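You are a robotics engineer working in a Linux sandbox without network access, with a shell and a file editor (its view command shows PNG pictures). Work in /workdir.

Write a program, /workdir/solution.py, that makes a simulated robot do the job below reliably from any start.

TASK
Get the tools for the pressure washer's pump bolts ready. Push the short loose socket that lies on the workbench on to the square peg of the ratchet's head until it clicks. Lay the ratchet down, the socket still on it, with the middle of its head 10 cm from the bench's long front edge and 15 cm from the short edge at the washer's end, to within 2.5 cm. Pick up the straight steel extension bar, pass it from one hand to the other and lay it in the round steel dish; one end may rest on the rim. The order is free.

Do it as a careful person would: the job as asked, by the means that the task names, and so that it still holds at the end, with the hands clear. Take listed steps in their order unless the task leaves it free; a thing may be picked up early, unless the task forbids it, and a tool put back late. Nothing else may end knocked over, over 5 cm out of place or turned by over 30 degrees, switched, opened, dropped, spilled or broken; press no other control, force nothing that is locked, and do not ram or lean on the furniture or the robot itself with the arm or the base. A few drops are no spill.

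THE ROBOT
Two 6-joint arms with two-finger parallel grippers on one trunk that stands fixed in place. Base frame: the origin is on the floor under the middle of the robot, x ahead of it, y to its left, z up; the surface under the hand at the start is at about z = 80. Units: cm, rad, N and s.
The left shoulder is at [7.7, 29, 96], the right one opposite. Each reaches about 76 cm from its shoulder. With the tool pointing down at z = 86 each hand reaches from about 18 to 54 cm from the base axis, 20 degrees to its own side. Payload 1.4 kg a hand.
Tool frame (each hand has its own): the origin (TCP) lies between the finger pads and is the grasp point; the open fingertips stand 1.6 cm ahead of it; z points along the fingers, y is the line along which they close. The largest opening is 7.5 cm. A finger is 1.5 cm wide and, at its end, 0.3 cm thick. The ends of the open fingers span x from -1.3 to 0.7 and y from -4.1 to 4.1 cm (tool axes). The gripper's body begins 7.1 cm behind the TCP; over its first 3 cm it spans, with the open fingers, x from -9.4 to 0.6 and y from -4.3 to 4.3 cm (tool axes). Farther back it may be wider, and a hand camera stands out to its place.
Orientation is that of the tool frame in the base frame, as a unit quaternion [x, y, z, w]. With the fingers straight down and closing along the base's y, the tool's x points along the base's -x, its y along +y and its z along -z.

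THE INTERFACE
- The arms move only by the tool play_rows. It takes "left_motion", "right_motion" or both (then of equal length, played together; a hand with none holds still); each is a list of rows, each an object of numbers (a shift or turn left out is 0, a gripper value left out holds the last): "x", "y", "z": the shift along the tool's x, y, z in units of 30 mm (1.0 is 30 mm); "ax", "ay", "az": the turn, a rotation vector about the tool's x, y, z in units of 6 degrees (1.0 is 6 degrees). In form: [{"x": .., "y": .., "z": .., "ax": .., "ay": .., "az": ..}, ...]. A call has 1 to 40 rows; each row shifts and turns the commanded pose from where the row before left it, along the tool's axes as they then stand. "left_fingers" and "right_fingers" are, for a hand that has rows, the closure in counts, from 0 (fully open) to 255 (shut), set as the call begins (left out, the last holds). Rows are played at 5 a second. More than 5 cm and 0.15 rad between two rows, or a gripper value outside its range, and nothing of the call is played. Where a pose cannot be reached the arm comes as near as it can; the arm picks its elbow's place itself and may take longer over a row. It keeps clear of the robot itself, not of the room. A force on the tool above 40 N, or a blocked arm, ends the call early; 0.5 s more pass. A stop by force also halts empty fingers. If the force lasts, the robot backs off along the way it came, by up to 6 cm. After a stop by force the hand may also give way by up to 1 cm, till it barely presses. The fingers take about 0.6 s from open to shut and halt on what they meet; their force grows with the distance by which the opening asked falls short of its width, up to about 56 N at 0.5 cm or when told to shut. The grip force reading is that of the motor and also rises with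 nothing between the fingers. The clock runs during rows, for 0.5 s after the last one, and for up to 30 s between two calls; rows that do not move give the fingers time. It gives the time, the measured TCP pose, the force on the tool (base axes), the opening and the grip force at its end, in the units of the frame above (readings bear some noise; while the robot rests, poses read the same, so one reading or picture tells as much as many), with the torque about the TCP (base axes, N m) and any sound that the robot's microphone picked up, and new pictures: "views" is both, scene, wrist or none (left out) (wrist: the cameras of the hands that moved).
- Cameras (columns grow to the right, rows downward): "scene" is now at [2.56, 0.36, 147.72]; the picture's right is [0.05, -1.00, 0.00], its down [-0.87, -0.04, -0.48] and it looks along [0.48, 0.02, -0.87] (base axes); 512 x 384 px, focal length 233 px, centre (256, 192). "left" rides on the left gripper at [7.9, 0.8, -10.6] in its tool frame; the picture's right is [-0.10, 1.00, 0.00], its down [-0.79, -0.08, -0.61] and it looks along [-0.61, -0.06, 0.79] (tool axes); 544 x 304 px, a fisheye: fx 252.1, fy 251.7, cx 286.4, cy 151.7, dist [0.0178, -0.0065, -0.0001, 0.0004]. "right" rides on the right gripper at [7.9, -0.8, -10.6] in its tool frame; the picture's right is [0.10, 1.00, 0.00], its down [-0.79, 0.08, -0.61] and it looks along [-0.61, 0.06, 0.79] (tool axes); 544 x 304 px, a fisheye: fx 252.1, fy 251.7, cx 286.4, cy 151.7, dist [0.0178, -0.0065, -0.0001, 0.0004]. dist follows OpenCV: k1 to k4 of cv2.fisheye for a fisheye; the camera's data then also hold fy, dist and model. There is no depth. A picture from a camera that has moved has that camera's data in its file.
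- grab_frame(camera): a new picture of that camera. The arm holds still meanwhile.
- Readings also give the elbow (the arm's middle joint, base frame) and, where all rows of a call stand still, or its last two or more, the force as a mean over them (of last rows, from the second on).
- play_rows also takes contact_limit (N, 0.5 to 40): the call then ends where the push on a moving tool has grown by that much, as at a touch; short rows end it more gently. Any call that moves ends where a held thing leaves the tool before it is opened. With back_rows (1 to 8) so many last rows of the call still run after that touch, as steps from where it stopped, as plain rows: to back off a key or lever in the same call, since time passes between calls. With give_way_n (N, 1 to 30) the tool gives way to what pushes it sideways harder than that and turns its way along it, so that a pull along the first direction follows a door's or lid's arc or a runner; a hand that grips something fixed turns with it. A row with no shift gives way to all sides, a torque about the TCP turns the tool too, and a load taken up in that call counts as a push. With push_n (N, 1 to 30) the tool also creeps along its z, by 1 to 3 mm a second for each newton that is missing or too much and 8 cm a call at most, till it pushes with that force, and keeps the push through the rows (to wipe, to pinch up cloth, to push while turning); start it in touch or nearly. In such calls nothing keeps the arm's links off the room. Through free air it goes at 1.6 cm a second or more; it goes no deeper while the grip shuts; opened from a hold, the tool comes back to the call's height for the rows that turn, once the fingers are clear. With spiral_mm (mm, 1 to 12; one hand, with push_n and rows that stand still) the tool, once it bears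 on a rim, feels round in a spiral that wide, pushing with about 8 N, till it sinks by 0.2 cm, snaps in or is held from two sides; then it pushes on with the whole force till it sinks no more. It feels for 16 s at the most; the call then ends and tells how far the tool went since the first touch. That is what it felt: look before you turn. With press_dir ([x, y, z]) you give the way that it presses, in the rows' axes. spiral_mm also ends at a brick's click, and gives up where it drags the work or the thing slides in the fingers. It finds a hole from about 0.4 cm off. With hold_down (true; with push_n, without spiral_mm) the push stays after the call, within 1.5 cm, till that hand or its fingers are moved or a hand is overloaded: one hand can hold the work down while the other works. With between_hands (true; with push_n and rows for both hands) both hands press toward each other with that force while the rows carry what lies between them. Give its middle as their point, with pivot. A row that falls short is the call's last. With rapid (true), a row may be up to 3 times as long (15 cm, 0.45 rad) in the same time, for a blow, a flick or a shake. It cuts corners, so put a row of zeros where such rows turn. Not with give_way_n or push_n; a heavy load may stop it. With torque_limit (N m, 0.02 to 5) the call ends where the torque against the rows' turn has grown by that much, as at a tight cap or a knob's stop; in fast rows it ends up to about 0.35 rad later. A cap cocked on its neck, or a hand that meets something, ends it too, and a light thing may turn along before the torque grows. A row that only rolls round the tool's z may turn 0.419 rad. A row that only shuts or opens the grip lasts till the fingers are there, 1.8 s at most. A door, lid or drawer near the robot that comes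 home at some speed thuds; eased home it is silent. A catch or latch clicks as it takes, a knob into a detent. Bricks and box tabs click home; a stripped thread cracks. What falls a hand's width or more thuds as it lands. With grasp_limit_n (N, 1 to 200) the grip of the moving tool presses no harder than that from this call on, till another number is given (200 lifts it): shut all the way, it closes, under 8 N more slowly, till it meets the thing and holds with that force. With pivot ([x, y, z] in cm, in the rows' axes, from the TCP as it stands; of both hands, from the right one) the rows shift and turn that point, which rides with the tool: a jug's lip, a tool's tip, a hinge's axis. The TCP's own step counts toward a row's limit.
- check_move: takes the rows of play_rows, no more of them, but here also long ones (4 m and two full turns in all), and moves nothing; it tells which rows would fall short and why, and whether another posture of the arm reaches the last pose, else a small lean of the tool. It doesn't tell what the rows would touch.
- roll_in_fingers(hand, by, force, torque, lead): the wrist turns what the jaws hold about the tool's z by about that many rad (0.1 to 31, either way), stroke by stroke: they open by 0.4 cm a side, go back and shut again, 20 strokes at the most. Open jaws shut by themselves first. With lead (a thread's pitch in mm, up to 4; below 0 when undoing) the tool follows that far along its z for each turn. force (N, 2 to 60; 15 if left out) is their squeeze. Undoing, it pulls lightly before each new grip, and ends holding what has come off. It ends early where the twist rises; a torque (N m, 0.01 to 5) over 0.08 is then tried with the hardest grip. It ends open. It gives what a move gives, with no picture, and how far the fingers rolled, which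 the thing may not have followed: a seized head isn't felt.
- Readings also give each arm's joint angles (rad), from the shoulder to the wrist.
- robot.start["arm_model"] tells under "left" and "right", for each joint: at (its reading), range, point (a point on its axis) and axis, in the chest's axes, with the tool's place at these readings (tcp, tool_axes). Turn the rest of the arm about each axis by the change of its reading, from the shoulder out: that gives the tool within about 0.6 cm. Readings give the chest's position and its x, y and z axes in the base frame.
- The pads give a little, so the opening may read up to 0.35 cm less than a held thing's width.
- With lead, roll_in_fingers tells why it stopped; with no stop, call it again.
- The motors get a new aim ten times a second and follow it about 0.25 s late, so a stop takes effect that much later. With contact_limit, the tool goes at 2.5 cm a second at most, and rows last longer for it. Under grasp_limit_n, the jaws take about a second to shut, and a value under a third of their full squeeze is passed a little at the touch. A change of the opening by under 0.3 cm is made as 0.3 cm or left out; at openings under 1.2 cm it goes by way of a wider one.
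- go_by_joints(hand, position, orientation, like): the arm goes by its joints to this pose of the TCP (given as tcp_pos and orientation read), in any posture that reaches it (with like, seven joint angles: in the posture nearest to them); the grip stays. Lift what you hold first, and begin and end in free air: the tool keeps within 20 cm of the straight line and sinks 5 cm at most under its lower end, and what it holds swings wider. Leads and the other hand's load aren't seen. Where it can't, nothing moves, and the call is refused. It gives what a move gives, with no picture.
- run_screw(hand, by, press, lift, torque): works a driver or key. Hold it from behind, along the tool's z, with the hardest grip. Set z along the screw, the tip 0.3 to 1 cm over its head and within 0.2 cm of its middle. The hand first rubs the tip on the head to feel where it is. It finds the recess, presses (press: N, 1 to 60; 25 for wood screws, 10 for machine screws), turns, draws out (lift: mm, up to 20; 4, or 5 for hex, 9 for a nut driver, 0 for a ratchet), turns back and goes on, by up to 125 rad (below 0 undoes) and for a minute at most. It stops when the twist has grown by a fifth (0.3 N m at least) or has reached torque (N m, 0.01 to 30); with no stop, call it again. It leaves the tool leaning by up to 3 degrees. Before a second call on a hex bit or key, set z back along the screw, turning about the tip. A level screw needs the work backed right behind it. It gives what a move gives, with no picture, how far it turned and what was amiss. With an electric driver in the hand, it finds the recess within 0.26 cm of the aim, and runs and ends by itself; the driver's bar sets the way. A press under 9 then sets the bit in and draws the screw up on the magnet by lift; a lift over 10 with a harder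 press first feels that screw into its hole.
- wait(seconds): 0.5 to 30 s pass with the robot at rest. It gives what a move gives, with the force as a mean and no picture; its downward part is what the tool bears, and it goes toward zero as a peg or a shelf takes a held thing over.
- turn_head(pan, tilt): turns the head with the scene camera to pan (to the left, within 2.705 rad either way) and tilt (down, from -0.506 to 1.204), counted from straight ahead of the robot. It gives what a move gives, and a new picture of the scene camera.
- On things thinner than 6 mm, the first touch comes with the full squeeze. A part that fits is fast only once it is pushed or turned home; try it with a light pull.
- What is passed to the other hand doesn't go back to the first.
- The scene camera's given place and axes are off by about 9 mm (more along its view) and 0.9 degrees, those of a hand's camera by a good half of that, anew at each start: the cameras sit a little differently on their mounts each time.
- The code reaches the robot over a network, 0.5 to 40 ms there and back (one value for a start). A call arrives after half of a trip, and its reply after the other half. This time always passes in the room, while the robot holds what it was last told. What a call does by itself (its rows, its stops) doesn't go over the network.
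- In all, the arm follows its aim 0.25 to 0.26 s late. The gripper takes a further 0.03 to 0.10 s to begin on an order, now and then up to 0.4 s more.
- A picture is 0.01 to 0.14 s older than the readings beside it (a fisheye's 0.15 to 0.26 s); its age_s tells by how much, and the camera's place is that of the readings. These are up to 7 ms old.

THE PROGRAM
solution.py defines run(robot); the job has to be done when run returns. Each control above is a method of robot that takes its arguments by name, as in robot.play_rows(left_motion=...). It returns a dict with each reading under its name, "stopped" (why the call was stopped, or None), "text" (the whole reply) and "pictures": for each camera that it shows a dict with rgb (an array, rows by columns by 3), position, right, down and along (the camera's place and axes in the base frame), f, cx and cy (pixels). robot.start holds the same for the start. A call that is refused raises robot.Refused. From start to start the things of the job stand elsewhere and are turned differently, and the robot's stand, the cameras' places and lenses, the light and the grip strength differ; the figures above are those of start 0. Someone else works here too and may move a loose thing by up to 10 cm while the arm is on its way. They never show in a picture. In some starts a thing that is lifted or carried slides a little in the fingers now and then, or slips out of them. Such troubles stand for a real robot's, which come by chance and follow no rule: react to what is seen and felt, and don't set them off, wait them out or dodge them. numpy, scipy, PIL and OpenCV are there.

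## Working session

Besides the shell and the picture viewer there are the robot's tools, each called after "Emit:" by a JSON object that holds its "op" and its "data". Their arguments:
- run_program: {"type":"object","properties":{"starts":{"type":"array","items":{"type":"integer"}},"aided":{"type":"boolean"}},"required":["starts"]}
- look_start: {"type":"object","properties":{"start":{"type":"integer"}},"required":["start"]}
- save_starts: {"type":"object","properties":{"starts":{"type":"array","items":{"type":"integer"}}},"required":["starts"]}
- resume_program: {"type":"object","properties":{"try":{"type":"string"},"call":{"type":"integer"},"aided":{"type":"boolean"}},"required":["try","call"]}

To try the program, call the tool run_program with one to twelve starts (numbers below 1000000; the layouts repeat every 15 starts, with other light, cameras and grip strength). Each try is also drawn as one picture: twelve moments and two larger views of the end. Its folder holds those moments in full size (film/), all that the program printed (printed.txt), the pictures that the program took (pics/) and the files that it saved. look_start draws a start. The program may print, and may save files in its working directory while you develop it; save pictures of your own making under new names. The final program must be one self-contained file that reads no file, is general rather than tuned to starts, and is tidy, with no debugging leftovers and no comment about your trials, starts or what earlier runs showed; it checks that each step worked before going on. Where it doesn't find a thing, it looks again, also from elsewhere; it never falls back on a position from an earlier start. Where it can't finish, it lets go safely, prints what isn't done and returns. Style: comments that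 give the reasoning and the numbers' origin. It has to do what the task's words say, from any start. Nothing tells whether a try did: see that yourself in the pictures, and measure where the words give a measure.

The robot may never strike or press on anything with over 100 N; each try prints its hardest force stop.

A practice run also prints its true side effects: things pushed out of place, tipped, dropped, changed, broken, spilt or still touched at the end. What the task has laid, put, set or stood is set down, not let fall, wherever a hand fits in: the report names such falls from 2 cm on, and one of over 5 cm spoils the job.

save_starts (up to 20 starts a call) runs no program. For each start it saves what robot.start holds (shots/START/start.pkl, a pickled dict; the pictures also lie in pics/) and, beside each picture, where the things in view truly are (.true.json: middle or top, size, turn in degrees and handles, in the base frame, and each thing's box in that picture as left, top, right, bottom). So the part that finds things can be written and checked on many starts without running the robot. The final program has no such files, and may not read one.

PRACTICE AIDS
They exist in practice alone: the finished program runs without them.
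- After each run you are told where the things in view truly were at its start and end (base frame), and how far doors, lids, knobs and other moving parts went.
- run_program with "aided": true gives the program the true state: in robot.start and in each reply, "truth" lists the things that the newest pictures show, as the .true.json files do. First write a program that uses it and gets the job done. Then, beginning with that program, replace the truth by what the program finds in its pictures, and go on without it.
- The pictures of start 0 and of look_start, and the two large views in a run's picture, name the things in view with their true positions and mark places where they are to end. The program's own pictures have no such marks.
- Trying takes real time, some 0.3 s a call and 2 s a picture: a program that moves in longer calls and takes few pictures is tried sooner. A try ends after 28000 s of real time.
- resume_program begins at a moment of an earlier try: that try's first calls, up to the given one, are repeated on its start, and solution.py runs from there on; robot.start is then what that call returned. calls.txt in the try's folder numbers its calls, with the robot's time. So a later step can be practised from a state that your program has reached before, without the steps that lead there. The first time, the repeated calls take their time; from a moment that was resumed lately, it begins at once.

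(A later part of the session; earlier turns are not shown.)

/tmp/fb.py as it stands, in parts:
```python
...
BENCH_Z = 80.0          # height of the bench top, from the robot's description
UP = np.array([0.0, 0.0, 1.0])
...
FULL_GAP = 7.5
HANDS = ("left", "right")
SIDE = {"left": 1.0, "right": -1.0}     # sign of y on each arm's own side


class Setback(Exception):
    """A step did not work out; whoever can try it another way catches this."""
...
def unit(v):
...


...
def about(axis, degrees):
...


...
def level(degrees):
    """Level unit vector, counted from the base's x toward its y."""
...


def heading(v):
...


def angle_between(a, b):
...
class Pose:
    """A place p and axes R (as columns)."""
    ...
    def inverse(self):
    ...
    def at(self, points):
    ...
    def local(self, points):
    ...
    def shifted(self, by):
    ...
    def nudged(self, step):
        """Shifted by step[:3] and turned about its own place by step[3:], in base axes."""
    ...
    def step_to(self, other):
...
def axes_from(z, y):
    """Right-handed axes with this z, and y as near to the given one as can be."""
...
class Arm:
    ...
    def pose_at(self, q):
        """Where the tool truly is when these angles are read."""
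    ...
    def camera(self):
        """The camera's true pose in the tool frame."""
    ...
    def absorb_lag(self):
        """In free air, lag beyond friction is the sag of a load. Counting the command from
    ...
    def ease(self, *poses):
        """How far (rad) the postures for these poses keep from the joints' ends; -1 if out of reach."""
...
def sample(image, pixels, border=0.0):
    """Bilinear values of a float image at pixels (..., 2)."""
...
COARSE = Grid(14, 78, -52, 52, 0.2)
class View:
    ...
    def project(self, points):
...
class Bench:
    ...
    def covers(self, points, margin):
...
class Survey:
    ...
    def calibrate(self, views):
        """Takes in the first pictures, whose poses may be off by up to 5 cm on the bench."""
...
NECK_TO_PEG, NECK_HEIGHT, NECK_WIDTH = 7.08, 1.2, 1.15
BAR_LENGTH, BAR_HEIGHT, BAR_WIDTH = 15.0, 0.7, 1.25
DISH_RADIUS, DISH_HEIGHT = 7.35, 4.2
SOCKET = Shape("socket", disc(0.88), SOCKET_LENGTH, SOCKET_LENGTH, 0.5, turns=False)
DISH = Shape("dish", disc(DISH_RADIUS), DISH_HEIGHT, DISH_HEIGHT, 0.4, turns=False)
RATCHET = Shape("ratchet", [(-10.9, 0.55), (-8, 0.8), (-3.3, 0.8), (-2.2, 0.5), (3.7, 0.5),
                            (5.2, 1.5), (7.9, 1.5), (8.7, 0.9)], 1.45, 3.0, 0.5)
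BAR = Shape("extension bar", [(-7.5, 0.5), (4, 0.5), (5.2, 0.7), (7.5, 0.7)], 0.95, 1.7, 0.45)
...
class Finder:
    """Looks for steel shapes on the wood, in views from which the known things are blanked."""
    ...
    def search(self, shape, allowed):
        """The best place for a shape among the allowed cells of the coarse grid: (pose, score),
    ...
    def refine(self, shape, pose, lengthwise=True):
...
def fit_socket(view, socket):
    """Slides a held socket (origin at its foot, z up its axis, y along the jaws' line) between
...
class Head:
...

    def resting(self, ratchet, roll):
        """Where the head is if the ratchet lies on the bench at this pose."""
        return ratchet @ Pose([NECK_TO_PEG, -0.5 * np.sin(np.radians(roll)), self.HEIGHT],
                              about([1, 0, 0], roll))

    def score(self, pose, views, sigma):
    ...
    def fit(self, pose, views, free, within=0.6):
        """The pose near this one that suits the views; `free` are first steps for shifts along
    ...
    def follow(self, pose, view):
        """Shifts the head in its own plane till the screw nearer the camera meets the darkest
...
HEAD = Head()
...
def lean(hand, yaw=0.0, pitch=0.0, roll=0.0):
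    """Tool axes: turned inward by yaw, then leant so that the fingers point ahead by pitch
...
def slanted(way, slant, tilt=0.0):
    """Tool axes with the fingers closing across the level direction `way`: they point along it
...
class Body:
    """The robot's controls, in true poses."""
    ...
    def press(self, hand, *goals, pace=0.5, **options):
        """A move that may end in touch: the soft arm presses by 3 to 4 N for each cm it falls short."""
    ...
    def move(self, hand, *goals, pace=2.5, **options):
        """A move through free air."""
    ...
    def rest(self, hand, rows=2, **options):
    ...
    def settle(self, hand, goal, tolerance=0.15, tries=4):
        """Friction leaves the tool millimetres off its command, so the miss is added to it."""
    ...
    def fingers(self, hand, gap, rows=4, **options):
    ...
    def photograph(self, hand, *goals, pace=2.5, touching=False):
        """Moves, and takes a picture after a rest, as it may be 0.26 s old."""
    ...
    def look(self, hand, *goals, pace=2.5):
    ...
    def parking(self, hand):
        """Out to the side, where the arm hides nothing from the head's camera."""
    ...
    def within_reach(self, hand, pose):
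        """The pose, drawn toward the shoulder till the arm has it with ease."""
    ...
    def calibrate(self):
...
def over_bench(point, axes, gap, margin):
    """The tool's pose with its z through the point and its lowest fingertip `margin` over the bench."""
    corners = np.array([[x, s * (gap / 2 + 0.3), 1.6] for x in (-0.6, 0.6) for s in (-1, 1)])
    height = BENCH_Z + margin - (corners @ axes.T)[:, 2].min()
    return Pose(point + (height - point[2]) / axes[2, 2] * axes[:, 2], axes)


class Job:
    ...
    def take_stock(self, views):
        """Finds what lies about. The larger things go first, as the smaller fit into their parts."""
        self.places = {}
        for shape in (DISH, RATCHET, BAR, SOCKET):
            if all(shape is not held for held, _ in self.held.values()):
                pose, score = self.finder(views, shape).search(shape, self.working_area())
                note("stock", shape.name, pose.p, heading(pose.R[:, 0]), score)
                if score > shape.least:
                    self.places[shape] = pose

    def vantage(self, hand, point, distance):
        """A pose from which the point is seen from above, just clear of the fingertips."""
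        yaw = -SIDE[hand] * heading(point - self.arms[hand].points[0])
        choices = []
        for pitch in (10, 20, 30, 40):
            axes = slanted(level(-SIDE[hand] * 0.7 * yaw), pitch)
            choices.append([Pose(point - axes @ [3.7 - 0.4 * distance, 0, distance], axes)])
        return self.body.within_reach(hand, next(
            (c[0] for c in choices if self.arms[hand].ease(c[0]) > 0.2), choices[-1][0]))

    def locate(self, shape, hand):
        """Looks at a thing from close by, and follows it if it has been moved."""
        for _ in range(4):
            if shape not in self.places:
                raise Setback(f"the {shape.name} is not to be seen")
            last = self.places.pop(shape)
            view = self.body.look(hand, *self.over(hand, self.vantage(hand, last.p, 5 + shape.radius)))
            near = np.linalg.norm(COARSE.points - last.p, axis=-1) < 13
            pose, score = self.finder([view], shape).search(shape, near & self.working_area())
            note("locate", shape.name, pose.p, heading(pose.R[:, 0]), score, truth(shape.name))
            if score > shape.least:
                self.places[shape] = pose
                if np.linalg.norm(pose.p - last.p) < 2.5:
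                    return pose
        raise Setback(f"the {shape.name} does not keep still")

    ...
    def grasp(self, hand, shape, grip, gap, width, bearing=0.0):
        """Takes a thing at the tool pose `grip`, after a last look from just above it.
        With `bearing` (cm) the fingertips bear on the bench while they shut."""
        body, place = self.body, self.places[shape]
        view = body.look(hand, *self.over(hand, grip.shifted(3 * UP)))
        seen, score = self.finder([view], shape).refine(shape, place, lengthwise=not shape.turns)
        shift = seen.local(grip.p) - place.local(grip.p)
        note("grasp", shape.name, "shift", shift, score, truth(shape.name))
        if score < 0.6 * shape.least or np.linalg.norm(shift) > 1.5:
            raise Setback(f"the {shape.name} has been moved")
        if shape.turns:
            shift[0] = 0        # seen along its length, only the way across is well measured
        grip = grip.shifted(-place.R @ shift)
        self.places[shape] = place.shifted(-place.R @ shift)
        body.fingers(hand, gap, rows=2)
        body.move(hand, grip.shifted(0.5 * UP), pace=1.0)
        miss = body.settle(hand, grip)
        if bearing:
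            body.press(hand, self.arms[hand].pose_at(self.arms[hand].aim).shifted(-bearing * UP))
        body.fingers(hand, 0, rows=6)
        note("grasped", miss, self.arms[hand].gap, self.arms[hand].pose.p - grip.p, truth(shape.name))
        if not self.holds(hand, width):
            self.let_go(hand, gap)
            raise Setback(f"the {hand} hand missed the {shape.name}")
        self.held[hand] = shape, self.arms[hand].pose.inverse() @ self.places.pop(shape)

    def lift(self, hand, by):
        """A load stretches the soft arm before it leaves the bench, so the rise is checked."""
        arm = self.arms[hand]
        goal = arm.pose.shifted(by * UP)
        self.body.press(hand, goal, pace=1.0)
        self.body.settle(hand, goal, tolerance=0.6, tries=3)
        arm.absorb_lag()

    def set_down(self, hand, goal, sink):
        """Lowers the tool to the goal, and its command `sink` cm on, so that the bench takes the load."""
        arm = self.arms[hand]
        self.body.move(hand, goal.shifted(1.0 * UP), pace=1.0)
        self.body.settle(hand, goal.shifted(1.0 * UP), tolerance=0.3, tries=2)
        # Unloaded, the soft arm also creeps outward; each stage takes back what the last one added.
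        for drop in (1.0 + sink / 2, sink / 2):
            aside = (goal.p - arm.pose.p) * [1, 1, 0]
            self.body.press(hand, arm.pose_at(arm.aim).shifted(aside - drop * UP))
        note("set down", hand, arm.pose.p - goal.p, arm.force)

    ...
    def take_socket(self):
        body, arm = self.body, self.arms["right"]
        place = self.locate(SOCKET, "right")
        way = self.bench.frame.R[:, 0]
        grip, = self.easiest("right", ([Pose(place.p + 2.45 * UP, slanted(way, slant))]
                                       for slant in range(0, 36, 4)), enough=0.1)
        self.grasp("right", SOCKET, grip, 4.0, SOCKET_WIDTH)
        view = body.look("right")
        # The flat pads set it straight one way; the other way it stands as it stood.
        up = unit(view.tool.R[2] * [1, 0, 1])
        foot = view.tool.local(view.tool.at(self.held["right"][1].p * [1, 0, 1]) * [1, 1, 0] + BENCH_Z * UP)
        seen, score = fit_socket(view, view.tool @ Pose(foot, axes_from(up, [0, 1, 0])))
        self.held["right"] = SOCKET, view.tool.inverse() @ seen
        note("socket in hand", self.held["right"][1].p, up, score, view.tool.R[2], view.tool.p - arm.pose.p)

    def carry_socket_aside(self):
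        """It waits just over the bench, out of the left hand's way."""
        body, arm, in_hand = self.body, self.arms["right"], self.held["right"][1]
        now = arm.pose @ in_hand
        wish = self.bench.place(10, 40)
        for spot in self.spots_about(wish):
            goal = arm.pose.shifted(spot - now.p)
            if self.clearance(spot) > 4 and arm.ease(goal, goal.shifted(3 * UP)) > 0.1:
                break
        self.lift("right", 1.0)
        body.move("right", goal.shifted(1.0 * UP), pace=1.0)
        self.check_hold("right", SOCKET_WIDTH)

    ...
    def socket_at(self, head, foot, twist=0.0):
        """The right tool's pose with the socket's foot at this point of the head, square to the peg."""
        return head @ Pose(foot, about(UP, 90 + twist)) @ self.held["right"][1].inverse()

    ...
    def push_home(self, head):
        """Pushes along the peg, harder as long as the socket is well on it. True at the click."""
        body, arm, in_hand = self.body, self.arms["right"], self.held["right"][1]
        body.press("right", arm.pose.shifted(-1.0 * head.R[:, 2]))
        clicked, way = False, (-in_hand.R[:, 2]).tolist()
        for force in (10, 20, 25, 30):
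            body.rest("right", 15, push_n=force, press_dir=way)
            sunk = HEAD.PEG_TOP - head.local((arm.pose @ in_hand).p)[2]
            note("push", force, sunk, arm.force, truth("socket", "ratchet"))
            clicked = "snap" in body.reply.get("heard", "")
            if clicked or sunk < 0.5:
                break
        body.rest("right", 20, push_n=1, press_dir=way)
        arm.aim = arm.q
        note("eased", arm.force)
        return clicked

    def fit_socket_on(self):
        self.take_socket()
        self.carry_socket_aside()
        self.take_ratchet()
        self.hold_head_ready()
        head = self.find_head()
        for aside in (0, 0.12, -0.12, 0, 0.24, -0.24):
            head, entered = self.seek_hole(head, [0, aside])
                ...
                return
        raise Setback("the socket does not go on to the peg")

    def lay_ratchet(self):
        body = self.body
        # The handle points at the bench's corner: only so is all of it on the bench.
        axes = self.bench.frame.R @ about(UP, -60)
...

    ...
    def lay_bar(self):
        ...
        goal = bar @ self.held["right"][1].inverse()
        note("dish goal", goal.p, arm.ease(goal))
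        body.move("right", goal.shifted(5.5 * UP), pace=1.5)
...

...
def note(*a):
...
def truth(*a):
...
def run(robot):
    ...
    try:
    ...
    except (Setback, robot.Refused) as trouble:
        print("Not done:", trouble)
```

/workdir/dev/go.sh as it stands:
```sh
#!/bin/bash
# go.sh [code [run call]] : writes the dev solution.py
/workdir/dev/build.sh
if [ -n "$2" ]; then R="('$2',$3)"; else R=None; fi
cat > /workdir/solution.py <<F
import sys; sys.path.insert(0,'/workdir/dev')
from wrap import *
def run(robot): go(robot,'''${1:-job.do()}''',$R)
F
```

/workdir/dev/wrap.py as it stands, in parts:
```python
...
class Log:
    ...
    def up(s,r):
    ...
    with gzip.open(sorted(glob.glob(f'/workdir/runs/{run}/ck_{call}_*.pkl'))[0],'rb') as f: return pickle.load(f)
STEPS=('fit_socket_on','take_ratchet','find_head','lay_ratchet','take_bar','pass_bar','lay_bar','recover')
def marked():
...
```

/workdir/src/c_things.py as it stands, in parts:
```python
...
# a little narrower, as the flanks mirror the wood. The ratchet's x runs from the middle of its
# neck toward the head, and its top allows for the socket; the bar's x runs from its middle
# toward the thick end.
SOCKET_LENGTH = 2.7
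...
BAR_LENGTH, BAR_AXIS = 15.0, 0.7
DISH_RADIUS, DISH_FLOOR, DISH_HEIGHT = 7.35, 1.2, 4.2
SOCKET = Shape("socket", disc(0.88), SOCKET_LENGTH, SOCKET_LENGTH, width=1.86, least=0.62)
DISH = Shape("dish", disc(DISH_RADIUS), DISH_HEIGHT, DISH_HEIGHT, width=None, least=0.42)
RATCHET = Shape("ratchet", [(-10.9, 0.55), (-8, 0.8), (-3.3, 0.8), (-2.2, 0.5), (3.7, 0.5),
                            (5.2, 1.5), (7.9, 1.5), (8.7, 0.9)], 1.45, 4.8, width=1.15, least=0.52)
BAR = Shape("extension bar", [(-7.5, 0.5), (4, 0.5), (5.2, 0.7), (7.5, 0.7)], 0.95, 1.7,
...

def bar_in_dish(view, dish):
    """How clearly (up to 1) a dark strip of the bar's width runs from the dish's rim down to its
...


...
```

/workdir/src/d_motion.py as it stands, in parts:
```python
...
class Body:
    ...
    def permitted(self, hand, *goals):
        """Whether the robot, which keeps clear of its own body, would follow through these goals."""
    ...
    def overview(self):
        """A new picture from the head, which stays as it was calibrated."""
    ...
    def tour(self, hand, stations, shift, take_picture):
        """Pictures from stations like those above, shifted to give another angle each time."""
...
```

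View /tmp/m0.png

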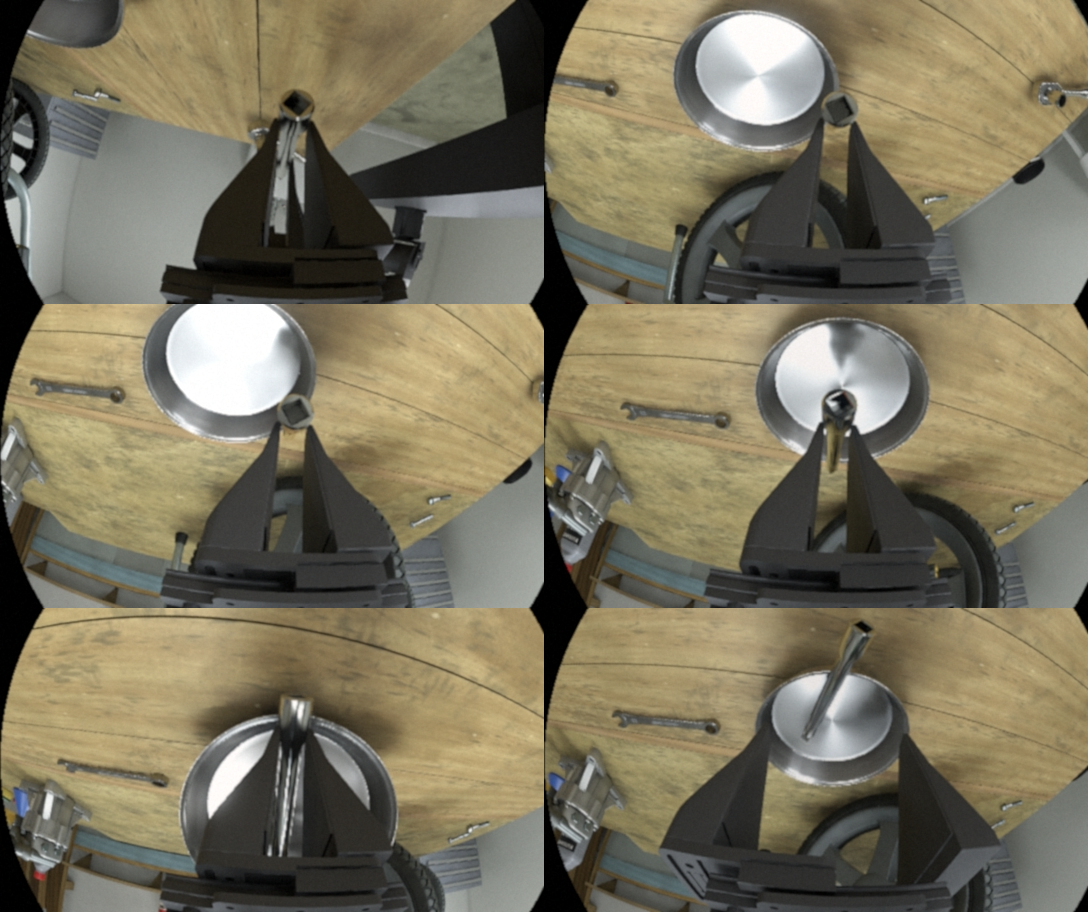

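```bash
cd /workdir && for r in runs/032_* runs/029_*; do echo -n "$r "; python3 - $r <<'E'
import sys,re,numpy as np
t=open(sys.argv[1]+'/dev.txt').read()
def g(k): return [np.array([float(x) for x in m.split()][:2]) for m in re.findall(k+r' \[([^\]]*)\]',t)]
S=g('stock socket')[0]
o=[]
for n in ('dish','ratchet','extension bar','socket'):
    s=g('stock '+n)[0]; l=g('locate '+n)
    o.append(f"{n[:4]} {np.round(s-S,1)} {np.round(l[0]-s,1) if l else ''}")
print(np.round(S,1),' | '.join(o), re.findall(r'shift \[([^\]]*)\]',t))
E
done
```

```text
runs/032_start200 [40.1 -4.1] dish [ 14.4 -16.7] [-0.1 -0.3] | ratc [6.2 8.5] [ 0.1 -0. ] | exte [ -2. -19.] [ 0.3 -0.1] | sock [0. 0.] [0.1 0. ] ['0.04 0.   0.  ', '0.   0.06 0.  ', '-0.    0.19  0.  ']
runs/032_start201 [34.5  5.9] dish [ 14.6 -16.6] [ 1.2 -3.9] | ratc [9.9 3.8] [0.1 0. ] | exte [ -1.9 -19. ] [0.3 0.2] | sock [0. 0.] [0.1 0.1] ['0.04 0.   0.  ', '0.   0.07 0.  ', '0.   0.06 0.  ']
runs/032_start202 [45.1  0.3] dish [ 14.3 -16.9] [-0.2 -0.1] | ratc [10.9  5.2] [ 0. -0.] | exte [ -2.2 -19. ] [0.4 0.1] | sock [0. 0.] [-0. -0.] ['-0.06 -0.11  0.  ', ' 0.   -0.01  0.  ', '0.   0.14 0.  ']
runs/032_start203 [41.2 -0.3] dish [ 13.8 -17.2] [-0.2 -0.4] | ratc [5.2 3. ] [-0.  -0.2] | exte [ -2.6 -19. ] [ 0.3 -0.1] | sock [0. 0.] [0. 0.] ['0.13 0.02 0.  ', '0.01 0.   0.  ', '0.   0.14 0.  ']
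runs/032_start204 [40.1 -4.9] dish [ 14. -17.] [-0.2 -0.4] | ratc [13.1  6.2] [ 0. -0.] | exte [ -2.5 -19. ] [ 0.4 -0.2] | sock [0. 0.] [ 0.1 -0. ] ['0.08 0.   0.  ', '0. 0. 0.', '0.  0.2 0. ']
runs/032_start205 [40.1  6.2] dish [ 14.8 -16.4] [-0.1 -0.1] | ratc [4.9 9.1] [ 0.1 -0.1] | exte [ -1.6 -19.1] [0.2 0.1] | sock [0. 0.] [-0.   0.1] [' 0.   -0.11  0.  ', '0.   0.04 0.  ', '0.   0.09 0.  ']
runs/032_start206 [40.  -0.2] dish [ 13.7 -17.3] [-0.3 -0.2] | ratc [3.6 2.8] [ 0.1 -0.1] | exte [ -2.9 -18.9] [ 0.5 -0.1] | sock [0. 0.] [-0.   0.1] [' 0.   -0.04  0.  ', '0.   0.02 0.  ', '0.   0.11 0.  ']
runs/032_start207 [35.   5.4] dish [ 14.5 -16.7] [-0.1 -0. ] | ratc [12.6  4.9] [0.1 0.2] | exte [ -1.9 -19. ] [0.2 0.2] | sock [0. 0.] [0.1 0.1] [' 0.02 -0.06  0.  ', '0.   0.14 0.  ', '0.   0.12 0.  ']
runs/032_start209 [40.   0.3] dish [ 14.  -17.1] [-0.3 -0.2] | ratc [11.3  7.5] [-0.  -0.1] | exte [ -2.5 -19. ] [ 0.3 -0.1] | sock [0. 0.] [0. 0.] ['0. 0. 0.', '0.   0.06 0.  ', '0.01 0.19 0.  ']
runs/032_start210 [34.9  0.1] dish [ 14.  -17.2] [-0.2 -0.4] | ratc [11.3  6.2] [ 0.1 -0.1] | exte [ -2.6 -19. ] [ 0.4 -0.2] | sock [0. 0.] [ 0.1 -0. ] [' 0.04 -0.06  0.  ', '0.   0.12 0.  ', '0.   0.12 0.  ']
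runs/032_start211 [39.9  4.3] dish [ 13.7 -17.4] [-0.2 -0.4] | ratc [8.  6.5] [ 0.  -0.2] | exte [ -3.  -18.9] [ 0.3 -0.1] | sock [0. 0.] [ 0. -0.] ['-0.04  0.    0.  ', '0.   0.02 0.  ', '0.   0.09 0.  ']
runs/032_start212 [39.4 -1.2] dish [ 13.5 -17.5] [-0.4 -0.5] | ratc [8.5 3.6] [ 0.1 -0.2] | exte [ -3.2 -18.8] [ 0.4 -0.3] | sock [0. 0.] [ 0.1 -0. ] [' 0.08 -0.06  0.  ', '0.   0.03 0.  ', '0.01 0.16 0.  ']
runs/029_start100 [40.1  6.1] dish [ 14.7 -16.4] [-0. -0.] | ratc [4.9 9.1] [ 0.1 -0.1] | exte [ -1.7 -19. ] [0.3 0.1] | sock [0. 0.] [-0.1  0.1] ['-0.08 -0.13  0.  ', '0.   0.04 0.  ', '0.   0.08 0.  ']
runs/029_start101 [40.  -0.1] dish [ 13.7 -17.2] [-0.3 -0.3] | ratc [3.6 2.8] [ 0.1 -0.1] | exte [ -2.8 -18.8] [ 0.6 -0.1] | sock [0. 0.] [-0.  0.] [' 0.   -0.07  0.  ', '0.   0.06 0.  ', '0.   0.22 0.  ']
runs/029_start102 [35.   5.4] dish [ 14.5 -16.6] [-0.2 -0. ] | ratc [12.6  5. ] [0.1 0.2] | exte [ -2. -19.] [0.3 0.3] | sock [0. 0.] [0.1 0.2] [' 0.   -0.06  0.  ', '0.   0.12 0.  ', '0.   0.13 0.  ']
runs/029_start103 [45.7 -5.7] dish [ 13.6 -17.3]  | ratc [6.7 4. ] [-0.1 -0.1] | exte [ -2.9 -18.9] [ 1.  -0.5] | sock [0. 0.] [ 0. -0.] ['0.09 0.   0.  ', ' 0.   -0.04  0.  ', '0.01 0.13 0.  ']
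runs/029_start104 [40.   0.3] dish [ 14.  -17.1] [-0.3 -0.4] | ratc [11.2  7.6] [ 0.  -0.1] | exte [ -2.4 -19. ] [ 0.3 -0.1] | sock [0. 0.] [ 0.1 -0. ] ['0.13 0.02 0.  ', '0.   0.02 0.  ', '0.   0.12 0.  ']
runs/029_start105 [34.9  0.1] dish [ 13.9 -17.1] [-0.2 -0.4] | ratc [11.2  6.3] [ 0.  -0.1] | exte [ -2.6 -18.9] [ 0.2 -0.2] | sock [0. 0.] [0.1 0. ] [' 0.06 -0.02  0.  ', '0.   0.09 0.  ', '0.   0.22 0.  ']
runs/029_start106 [39.9  4.3] dish [ 13.7 -17.4] [-0.2 -0.4] | ratc [8.1 6.4] [-0.  -0.2] | exte [ -3.  -18.9] [ 0.4 -0.1] | sock [0. 0.] [ 0. -0.] ['-0.04  0.    0.  ', '0.   0.02 0.  ', '0.   0.12 0.  ']
runs/029_start107 [39.5 -1.2] dish [ 13.4 -17.6] [-0.4 -0.5] | ratc [8.5 3.6] [-0.1 -0.1] | exte [ -3.3 -18.9] [ 0.5 -0.2] | sock [0. 0.] [0. 0.] [' 0.02 -0.02  0.  ', '0.   0.05 0.  ', '0.01 0.24 0.  ']
runs/029_start108 [45.9 -4.7] dish [ 14. -17.] [-0.2 -0.3] | ratc [7.6 3.4] [ 0.  -0.1] | exte [ -2.3 -19. ] [ 0.8 -0.2] | sock [0. 0.] [0.1 0. ] ['0.02 0.02 0.  ', '0.   0.03 0.  ', '0.   0.08 0.  ']
runs/029_start109 [40.   0.2] dish [ 14.2 -17. ] [-0.3 -0.3] | ratc [12.2  6.4] [-0.  -0.1] | exte [ -2.4 -19.1] [ 0.3 -0.1] | sock [0. 0.] [ 0. -0.] ['0.09 0.   0.  ', '0.   0.03 0.  ', '0.   0.07 0.  ']
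runs/029_start110 [40.1 -4.1] dish [ 14.4 -16.7] [-0.2 -0.2] | ratc [6.1 8.5] [ 0.1 -0.1] | exte [ -1.9 -19. ] [ 0.3 -0. ] | sock [0. 0.] [0.1 0. ] ['0.09 0.   0.  ', '0.   0.06 0.  ', '0.   0.17 0.  ']
runs/029_start111 [34.5  6. ] dish [ 14.6 -16.5] [-0.2 -0. ] | ratc [9.9 3.8] [0.1 0. ] | exte [ -1.9 -19. ] [0.3 0.2] | sock [0. 0.] [0.  0.1] [' 0.   -0.02  0.  ', '0.   0.05 0.  ', '0.   0.08 0.  ']
```

```bash
cd /workdir && cp /tmp/fb.py old/fallback_032.py && git -C /workdir status >/dev/null 2>&1; mv src/e_job.py old/e_job_029.py && cat > src/e_handling.py <<'E'


# ---------------------------------------------------------------- handling things

FREE_DEPTH = 27.0       # behind this the bench is taken up by the washer, its bolts and a spanner
SAFE_HEIGHT = 7.5       # well over the tallest loose thing, the socket on the ratchet (4.9 cm)


class OutOfReach(Setback):
    """None of the poses that would serve suits this hand."""


def gripper(gap):
    """Balls (x, y, z, radius) that stand for a gripper in its own frame, after the robot's
    description: its camera, its body's corners and its fingers."""
    paired = [(-8.4, 3.3, -8.1, 1), (-0.4, 3.3, -8.1, 1), (-8.4, 3.3, -14, 1),
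              (-1.5, gap / 2 + 0.6, -2.5, 1), (0, gap / 2 + 0.15, 1.0, 0.6)]
    return np.array([(7.9, 0, -10.6, 4.5)]
                    + [(x, side * y, z, r) for x, y, z, r in paired for side in (-1, 1)])


def over_bench(point, axes, gap, margin):
    """The tool's pose with its z through the point and its lowest fingertip `margin` over the bench."""
    corners = np.array([[x, side * (gap / 2 + 0.3), 1.6] for x in (-0.6, 0.6) for side in (-1, 1)])
    height = BENCH_Z + margin - (corners @ axes.T)[:, 2].min()
    return Pose(point + (height - point[2]) / axes[2, 2] * axes[:, 2], axes)


def facing(tool):
    """The level direction between a tool's pads, away from its camera."""
    return unit(np.cross(tool.R[:, 1], UP))


class Handler:
    """Finds, takes, carries and leaves things, keeping clear of the rest."""

    def __init__(self, body):
        self.body, self.arms, self.held = body, body.arms, body.held
        self.places = {}    # shape -> where it was last seen lying

    @property
    def bench(self):
        return self.body.survey.bench

    def load(self, hand):
        """Where the thing in this hand is."""
        return self.arms[hand].pose @ self.held[hand][1]

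    def others(self, *shapes):
        """(shape, pose) of all things but these, whether they lie or are held."""
        held = [(shape, self.load(hand)) for hand, (shape, _) in self.held.items()]
        return [(shape, pose) for shape, pose in [*self.places.items(), *held] if shape not in shapes]

    # -------------------------------------------------------- keeping clear

    def bulk(self, hand, tool, gap):
        """Centres and radii of balls for the gripper at this pose, and for its load's underside."""
        balls = gripper(gap)
        if hand in self.held:
            shape, in_hand = self.held[hand]
            balls = np.r_[balls, np.insert(in_hand.at(shape.filling), 3, 0.3, axis=1)]
        return tool.at(balls[:, :3]), balls[:, 3]

    def room(self, hand, tool, gap, aim=None):
        """How far gripper and load keep from the washer and from all things but the one aimed at.
        Below zero also where the camera, which hangs low on a slanted tool, meets the bench."""
        centres, radii = self.bulk(hand, tool, gap)
        on_bench = self.bench.frame.local(centres)
        if np.linalg.norm(np.maximum(on_bench[0] * [-1, 1, 1], 0)) < radii[0]:
            return -1.0
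        least = (FREE_DEPTH - on_bench[:, 0] - radii)[:len(gripper(gap))].min()
        for shape, pose in self.others(aim, *self.held.get(hand, ())[:1]):
            offsets = pose.local(centres)[:, None] - shape.filling
            offsets[..., 2] = np.maximum(offsets[..., 2] - shape.top, 0)
            least = min(least, (np.linalg.norm(offsets, axis=-1).min(1) - radii).min())
        return least

    def height(self, hand, tool):
        """How far the lowest part of gripper and load is over the bench."""
        centres, radii = self.bulk(hand, tool, FULL_GAP)
        return (centres[:, 2] - radii).min() - BENCH_Z

    def raised(self, hand, tool):
        return tool.shifted(max(0, SAFE_HEIGHT - self.height(hand, tool)) * UP)

    def over(self, hand, goal):
        """Goals that take the hand up, across all loose things, wherever they are, and down to this one."""
        return [self.body.within_reach(hand, self.raised(hand, pose))
                for pose in (self.arms[hand].pose, goal)
                if self.height(hand, pose) < SAFE_HEIGHT - 1] + [goal]

    def park(self, hand):
        if np.linalg.norm(self.arms[hand].pose.p - self.body.parking(hand).p) > 4:
            self.body.move(hand, *self.over(hand, self.body.parking(hand)), pace=3.0)

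    def choose(self, hand, aim, choices, ease=0.2):
        """The first of these (tool pose, gap) that the arm has with ease and with half a
        centimetre of room, or else the least strained."""
        arm = self.arms[hand]

        def merit(tool, gap):
            room = self.room(hand, tool, gap, aim)
            return min(1, room / 0.5, arm.ease(tool, tool.shifted(4 * UP)) / ease) if room > 0 else 0

        for value, (tool, gap) in sorted(((merit(*c), c) for c in choices), key=lambda r: -r[0]):
            if value > 0 and self.body.permitted(hand, tool.shifted(4 * UP), tool.shifted(-UP)):
                return tool, gap
        raise OutOfReach(f"the {hand} hand cannot get at the {aim.name}")

    # -------------------------------------------------------- looking

    def finder(self, views, shape, hands=()):
        """Looks for this shape with the other things, and these hands, blanked."""
        hulls = [pose.at(other.hull) for other, pose in self.others(shape)]
        for hand in hands:
            centres, radii = self.bulk(hand, self.arms[hand].pose, self.arms[hand].gap)
            hulls.append(np.concatenate([centres + radii[:, None] * way
                                         for way in np.r_[np.eye(3), -np.eye(3)]]))
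        return Finder(views, self.bench, hulls)

    def working_area(self):
        """Cells of the bench's free half within 66 cm of a shoulder: no grip reaches farther."""
        away = [np.linalg.norm((COARSE.points - arm.points[0])[..., :2], axis=-1)
                for arm in self.arms.values()]
        return (self.bench.covers(COARSE.points, 0.0) & (np.min(away, 0) < 66)
                & ~self.bench.covers(COARSE.points, FREE_DEPTH, sides=False))

    def take_stock(self, views, shapes):
        """Finds what lies about. The larger things go first, as the smaller fit into their parts."""
        self.places.clear()
        for shape in sorted(shapes, key=lambda shape: -len(shape.spots) * shape.radius):
            pose, score = self.finder(views, shape).search(shape, self.working_area())
            note("stock", shape.name, pose.p, heading(pose.R[:, 0]), score)
            if score > shape.least:
                self.places[shape] = pose

    def vantage(self, hand, point, distance):
        """A pose from which the point is seen from above, just clear of the fingertips."""
        arm = self.arms[hand]
        way = level(0.7 * heading(point - arm.points[0]))
        for slant in (10, 20, 30, 40):
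            axes = slanted(way, slant)
            tool = self.raised(hand, Pose(point - axes @ [3.7 - 0.4 * distance, 0, distance], axes))
            lacking = max(0, 1.5 - self.room(hand, tool, arm.gap))
            if not lacking and arm.ease(tool) > 0.2:
                break
        return self.body.within_reach(hand, tool.shifted(-lacking * self.bench.frame.R[:, 0]))

    def locate(self, hand, shape):
        """Looks at a thing from close by. One that has been moved, by 10 cm at most, is
        followed; if it is not seen, the hand looks again from farther off."""
        distance = 5 + shape.radius
        for _ in range(4):
            if shape not in self.places or distance > 20 + shape.radius:
                break
            last = self.places[shape].p
            view = self.body.look(hand, *self.over(hand, self.vantage(hand, last, distance)))
            near = np.linalg.norm(COARSE.points - last, axis=-1) < 13
            pose, score = self.finder([view], shape, [OTHER[hand]]).search(shape, near & self.working_area())
            note("locate", shape.name, pose.p, heading(pose.R[:, 0]), score, truth(shape.name))
            if score < shape.least:
                distance += 8
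                continue
            self.places[shape], distance = pose, 5 + shape.radius
            if np.linalg.norm(pose.p - last) < 2.5:
                return pose
        raise Setback(f"the {shape.name} is not to be seen")

    # -------------------------------------------------------- taking

    def holds(self, hand, shape):
        """The pads give, so the opening reads up to 0.35 cm under the width; beside the
        place aimed at, a thing may be up to 0.6 cm thicker."""
        return -0.4 < self.arms[hand].gap - shape.width < 0.6

    def take(self, hand, shape, grips, ease=0.2, bearing=0.0):
        """Takes a thing by the best of grips(its pose). With `bearing` (cm) the fingertips
        bear on the bench while they shut."""
        for _ in range(3):
            grip, gap = self.choose(hand, shape, grips(self.locate(hand, shape)), ease)
            grip = self.last_look(hand, shape, grip)
            if grip and self.grasp(hand, shape, grip, gap, bearing):
                return
        raise Setback(f"the {hand} hand keeps missing the {shape.name}")

    def last_look(self, hand, shape, grip):
        """The grip as corrected from just above it; None if the thing is no longer there."""
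        place = self.places[shape]
        # From under 8 cm the camera would see the bench at too flat an angle.
        rise = max(3.0, BENCH_Z + 8 - grip.at(self.arms[hand].camera.p)[2])
        while rise < SAFE_HEIGHT and self.room(hand, grip.shifted(rise * UP), FULL_GAP, shape) < 1:
            rise += 1
        view = self.body.look(hand, *self.over(hand, grip.shifted(rise * UP)))
        # A long thing is seen along its length, so only its place across is well measured.
        seen, score = self.finder([view], shape).refine(shape, place, lengthwise=not shape.turns)
        shift = place.R @ ((place.local(grip.p) - seen.local(grip.p)) * [not shape.turns, 1, 0])
        note("last look", shape.name, "rise", rise, "shift", shift, score, truth(shape.name))
        if score < 0.7 * shape.least or np.linalg.norm(shift) > 1.5:
            return None
        self.places[shape] = place.shifted(shift)
        return grip.shifted(shift)

    def grasp(self, hand, shape, grip, gap, bearing):
        body, arm = self.body, self.arms[hand]
        body.fingers(hand, gap, rows=2)
        body.move(hand, grip.shifted(0.5 * UP), pace=1.0)
        body.settle(hand, grip)
        if bearing:
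            body.press(hand, arm.pose_at(arm.aim).shifted(-bearing * UP))
        body.fingers(hand, 0, rows=6)
        note("grasped", arm.gap, arm.pose.p - grip.p, truth(shape.name))
        if not self.holds(hand, shape):
            self.let_go(hand, gap)
            return False
        # The pads have drawn the gripped spot to their middle and a long thing into line.
        # From here on a thing's x runs the way the tool faces.
        place, tool, way = self.places.pop(shape), arm.pose, facing(arm.pose)
        along = place.local(tool.p)[0] * shape.turns
        spot = place.at([along, 0, 0])
        spot -= np.cross(UP, way) * tool.local(spot + shape.height * UP)[1]
        middle = spot - way * along * np.sign(way @ place.R[:, 0])
        self.held[hand] = shape, tool.inverse() @ Pose(middle, about(UP, heading(way)))
        return True

    # -------------------------------------------------------- carrying and leaving

    def lift(self, hand, by):
        """A load stretches the soft arm before it leaves the bench, so the rise is checked."""
        arm = self.arms[hand]
        goal = arm.pose.shifted(by * UP)
        self.body.press(hand, goal, pace=1.0)
        self.body.settle(hand, goal, tolerance=0.6, tries=3)
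        arm.absorb_lag()

    def carry(self, hand, goal):
        """Brings a load over the goal, no higher than the things on the way call for:
        from so low a slip does no harm."""
        arm = self.arms[hand]
        for rise in (1.5, 3.0, 4.5, 6.0, 7.5):
            start, end = arm.pose.shifted(rise * UP), goal.shifted(rise * UP)
            step = start.step_to(end)
            if all(self.room(hand, start.nudged(share * step), arm.gap) > 0.7
                   for share in np.linspace(0, 1, 15)):
                break
        note("carry", hand, "rise", rise)
        self.lift(hand, rise)
        self.body.move(hand, end, pace=1.0)

    def free_goals(self, hand, attitude, wish, margin):
        """Tool poses that leave the load on the bench, lying as `attitude` does about the
        origin, with this much room; those nearest to the wished spot first."""
        arm, (shape, in_hand) = self.arms[hand], self.held[hand]
        spots = [self.bench.place(depth, width)
                 for depth in np.arange(5, 20, 1.5) for width in np.arange(13, 60, 1.5)]
        for spot in sorted(spots, key=lambda spot: np.linalg.norm((spot - wish) * [1.5, 1, 0])):
            place = attitude.shifted(spot)
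            goal = place @ in_hand.inverse()
            if (self.bench.covers(place.at(shape.filling), 0.5).all()
                    and self.room(hand, goal, arm.gap + 1.5) > margin
                    and arm.ease(goal, goal.shifted(3 * UP)) > 0.1):
                yield goal

    def set_down(self, hand, goal, sink):
        """Lowers the tool to the goal, and its command `sink` cm on, so that the load is borne."""
        arm = self.arms[hand]
        self.body.move(hand, goal.shifted(1.0 * UP), pace=1.0)
        self.body.settle(hand, goal.shifted(1.0 * UP), tolerance=0.3, tries=2)
        # Unloaded, the soft arm also creeps outward; each stage takes back what the last one added.
        for drop in (1.0 + sink / 2, sink / 2):
            aside = (goal.p - arm.pose.p) * [1, 1, 0]
            self.body.press(hand, arm.pose_at(arm.aim).shifted(aside - drop * UP))
        note("set down", hand, arm.pose.p - goal.p, arm.force)

    def let_go(self, hand, gap, backward=1.0):
        """Opens just enough, draws the fingers out up and backward, and only then opens fully."""
        body, arm = self.body, self.arms[hand]
        self.held.pop(hand, None)
        body.fingers(hand, gap, rows=5)
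        arm.absorb_lag()
        start = arm.pose
        away = unit(UP - backward * start.R[:, 2])
        body.move(hand, start.shifted(2 * away), body.within_reach(hand, start.shifted(5 * away)),
                  pace=1.0)
        body.fingers(hand, FULL_GAP, rows=2)

    def lay(self, hand, goal):
        """Carries the load to the goal and leaves it there."""
        self.carry(hand, goal)
        self.set_down(hand, goal, 1.0)
        shape, place = self.held[hand][0], self.load(hand)
        self.places[shape] = Pose([*place.p[:2], BENCH_Z], about(UP, heading(place.R[:, 0])))
        self.let_go(hand, shape.width + 1.7)

    def put_down(self, hand, wish):
        """Leaves the load on a free spot, facing into the bench or along it, whichever is less
        of a turn; where there is none, straight below."""
        arm = self.arms[hand]
        attitudes = [Pose(np.zeros(3), self.bench.frame.R @ about(UP, -SIDE[hand] * yaw)) for yaw in (0, 78)]
        attitudes.sort(key=lambda attitude: angle_between(attitude.R[:, 0], facing(arm.pose)))
        goals = (goal for attitude in attitudes for goal in self.free_goals(hand, attitude, wish, 3.0)
                 if self.body.permitted(hand, goal.shifted(4 * UP), goal.shifted(-UP)))
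        self.lay(hand, next(goals, arm.pose.shifted(-self.height(hand, arm.pose) * UP)))

    def clear_hand(self, hand):
        if hand in self.held:
            self.put_down(hand, self.load(hand).p + 6 * SIDE[hand] * self.bench.frame.R[:, 1])
        elif self.arms[hand].gap < FULL_GAP - 0.2:
            self.let_go(hand, min(FULL_GAP, self.arms[hand].gap + 1.7))
        self.park(hand)
E
cat > src/f_job.py <<'E'


# ---------------------------------------------------------------- socket and ratchet

class RatchetWork(Handler):
    """The left hand holds the ratchet down on the bench, the right hand brings the socket."""

    # Where the socket is led on the peg's top, one spot after the other (in the head's axes).
    # They spread most along y, the line of sight, where the pictures tell least.
    SEEK = [(0, 0.04), (0, -0.06), (0, 0.16), (0.09, 0.05), (-0.09, 0.05), (0, 0.28), (0, -0.18)]

    def head(self):
        return HEAD.resting(self.load("left"))

    def note_head(self, head):
        self.held["left"] = RATCHET, self.arms["left"].pose.inverse() @ HEAD.carrier(head)

    def socket_at(self, head, foot, twist=0.0):
        """The right tool's pose with the socket's foot at this point of the head, square to the peg."""
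        return head @ Pose(foot, about(UP, 90 + twist)) @ self.held["right"][1].inverse()

    def take_socket(self, turned):
        """Takes it by its upper half, which leaves its foot free. Its square hole is hidden, and
        is first taken to stand square to the bench, else `turned` from that (degrees)."""
        def grips(place):
            return [(Pose(place.p + 2.45 * UP, slanted(self.bench.frame.R @ level(yaw + turned), slant)), 4.0)
                    for yaw in (0, 90, -90) for slant in range(0, 36, 4)]

        self.take("right", SOCKET, grips, ease=0.1)
        view = self.body.look("right")
        # The flat pads set it straight one way; the other way it stands as it stood.
        foot = view.tool.local([*view.tool.at(self.held["right"][1].p)[:2], BENCH_Z]) * [1, 0, 1]
        self.held["right"] = SOCKET, Pose(foot, axes_from(view.tool.R[2] * [1, 0, 1], [0, 1, 0]))
        self.sight_socket(view)

    def sight_socket(self, view):
        """Notes where the socket sits between the pads, as it may have slid."""
        seen, score = fit_socket(view, view.tool @ self.held["right"][1])
        note("socket in hand", self.held["right"][1].p, (view.tool.inverse() @ seen).p, score)
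        if score > 0.5:
            self.held["right"] = SOCKET, view.tool.inverse() @ seen

    def hold_socket_aside(self):
        """It waits just over the bench, out of the left hand's way."""
        attitude = Pose(np.zeros(3), self.load("right").R)
        for goal in self.free_goals("right", attitude, self.bench.place(7, 40), 2.5):
            return self.carry("right", goal)
        raise Setback("there is no room for the socket to wait")

    def take_ratchet(self):
        """Takes it by the neck, far enough from the peg for the other gripper to pass. The tool
        is tilted much as the ratchet lies, so that the pads meet the neck's flats."""
        def grips(place):
            neck = place.at([NECK_TO_PEG - 8.7, 0, NECK_HEIGHT])
            return [(over_bench(neck, slanted(about(UP, askew) @ place.R[:, 0], 35, tilt), gap, 0.15), gap)
                    for askew, gap in ((0, 2.8), (15, 3.4), (-15, 3.4)) for tilt in (14, 22, 30, 5, -5)]

        self.take("left", RATCHET, grips)
        # It rolls back by some 5 degrees as the fingers take it up.
        self.note_head(HEAD.resting(self.load("left"), HEAD.ROLL - 5))

    def hold_head_ready(self):
        """Presses the ratchet on the bench, which then backs the push, where both hands work
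        with ease. The peg leans toward the robot, as the right wrist can hardly point straight down."""
        axes = self.bench.frame.R @ about(UP, -78)
        attitude = HEAD.carrier(HEAD.resting(Pose(-NECK_TO_PEG * axes[:, 0], axes), 12))
        for goal in self.free_goals("left", attitude, self.bench.place(8, 31), 3.0):
            head = HEAD.resting(goal @ self.held["left"][1])
            if min(self.arms["left"].ease(goal), self.arms["right"].ease(self.socket_at(head, [0, 0, 3]))) > 0.2:
                self.carry("left", goal)
                return self.set_down("left", goal, 2.2)
        raise Setback("there is no room to work on the ratchet")

    def find_head(self):
        """Measures the head in two pictures from the hand that holds the socket."""
        body, head, views = self.body, self.head(), []
        self.lift("right", 3.0)
        for spot, yaw, pitch in (([2, 0, 6], 35, 15), ([1.5, 0, 6.5], 12, 8)):
            axes = lean("right", yaw, pitch)
            tool = body.within_reach("right", Pose(head.p - axes @ spot, axes))
            views.append(body.look("right", tool, pace=1.5))
        # Pressed on the bench the ratchet lies level, and the left hand's pads set its heading.
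        # It may have lain flat on its back instead of rolled, so that is tried too.
        along = about(UP, heading(facing(self.arms["left"].pose)))
        roll = np.degrees(np.arcsin(head.R[2, 1]))
        fits = [HEAD.fit(Pose([*head.p[:2], BENCH_Z + HEAD.HEIGHT], along @ about([1, 0, 0], start)),
                         views, [0.1, 0.1, 0, 3, 0], 1.2) for start in (roll, 3.0)]
        found, score = max(fits, key=lambda fit: fit[1])
        note("head", head.p, roll, [(f.p, round(s, 2), round(np.degrees(np.arcsin(f.R[2, 1])), 1)) for f, s in fits],
             heading(found.R[:, 0]), truth("ratchet"))
        if score < 0.85:    # of 2, half for the edges and half for the screws
            raise Setback("the ratchet's head is not where the left hand should hold it")
        self.note_head(found)
        return found

    def land_socket(self, head, twist):
        """Sets the socket lightly on the peg's top. Gives the head as seen from there, and where
        the socket's foot is commanded to be, in the axes of the head as it was before."""
        body, arm, top = self.body, self.arms["right"], HEAD.PEG_TOP
        hover = self.socket_at(head, [*self.SEEK[0], top + 0.6], twist)
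        body.move("right", hover.shifted(head.R[:, 2]), hover, pace=0.8)
        body.settle("right", hover, tries=2)
        view = body.photograph("right")
        self.sight_socket(view)
        frame, _ = HEAD.follow(head, view)
        lag = (arm.pose_at(arm.aim) @ self.held["right"][1]).p - self.load("right").p
        command = np.minimum(lag @ frame.R, [np.inf, np.inf, 0]) + [*self.SEEK[0], top - 1.1]
        view = body.photograph("right", self.socket_at(frame, command, twist), pace=0.3, touching=True)
        # The touch tells the peg's height better than the pictures do. The head is moved along
        # the line of sight, so as to stay where it is seen.
        rise = np.clip(frame.local(self.load("right").p)[2] - top, -0.15, 0.8)
        sight = frame.p - view.pose.p
        note("landed", rise, frame.p, "lag", lag @ frame.R)
        return frame, frame.shifted(sight * rise / (sight @ frame.R[:, 2])), command + 0.3 * UP, view

    def seek_hole(self, head, twist):
        """Slides the socket over the peg's top, by what the camera sees, till it drops in.
        Gives the head's pose then, or None.

        The hole catches only within half a millimetre, finer than the arm can be placed. So the
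        command is drawn aside step by step, like a leash. Twisting to and fro meanwhile keeps the
        socket from sticking and jumping, and takes its square through the peg's."""
        body, arm, spots, before = self.body, self.arms["right"], list(self.SEEK), None
        frame, head, command, view = self.land_socket(head, twist)
        for _ in range(24):
            head, dark = HEAD.follow(head, view)
            foot = head.local(self.load("right").p)
            note("slide", command, "foot", foot, "dark", dark, "to", spots[0], "F", arm.force, truth("socket")[:1])
            dropped = foot[2] < HEAD.PEG_TOP - 0.17
            caught = np.linalg.norm(command[:2] - foot[:2]) > 1.3     # 4 N have not moved it
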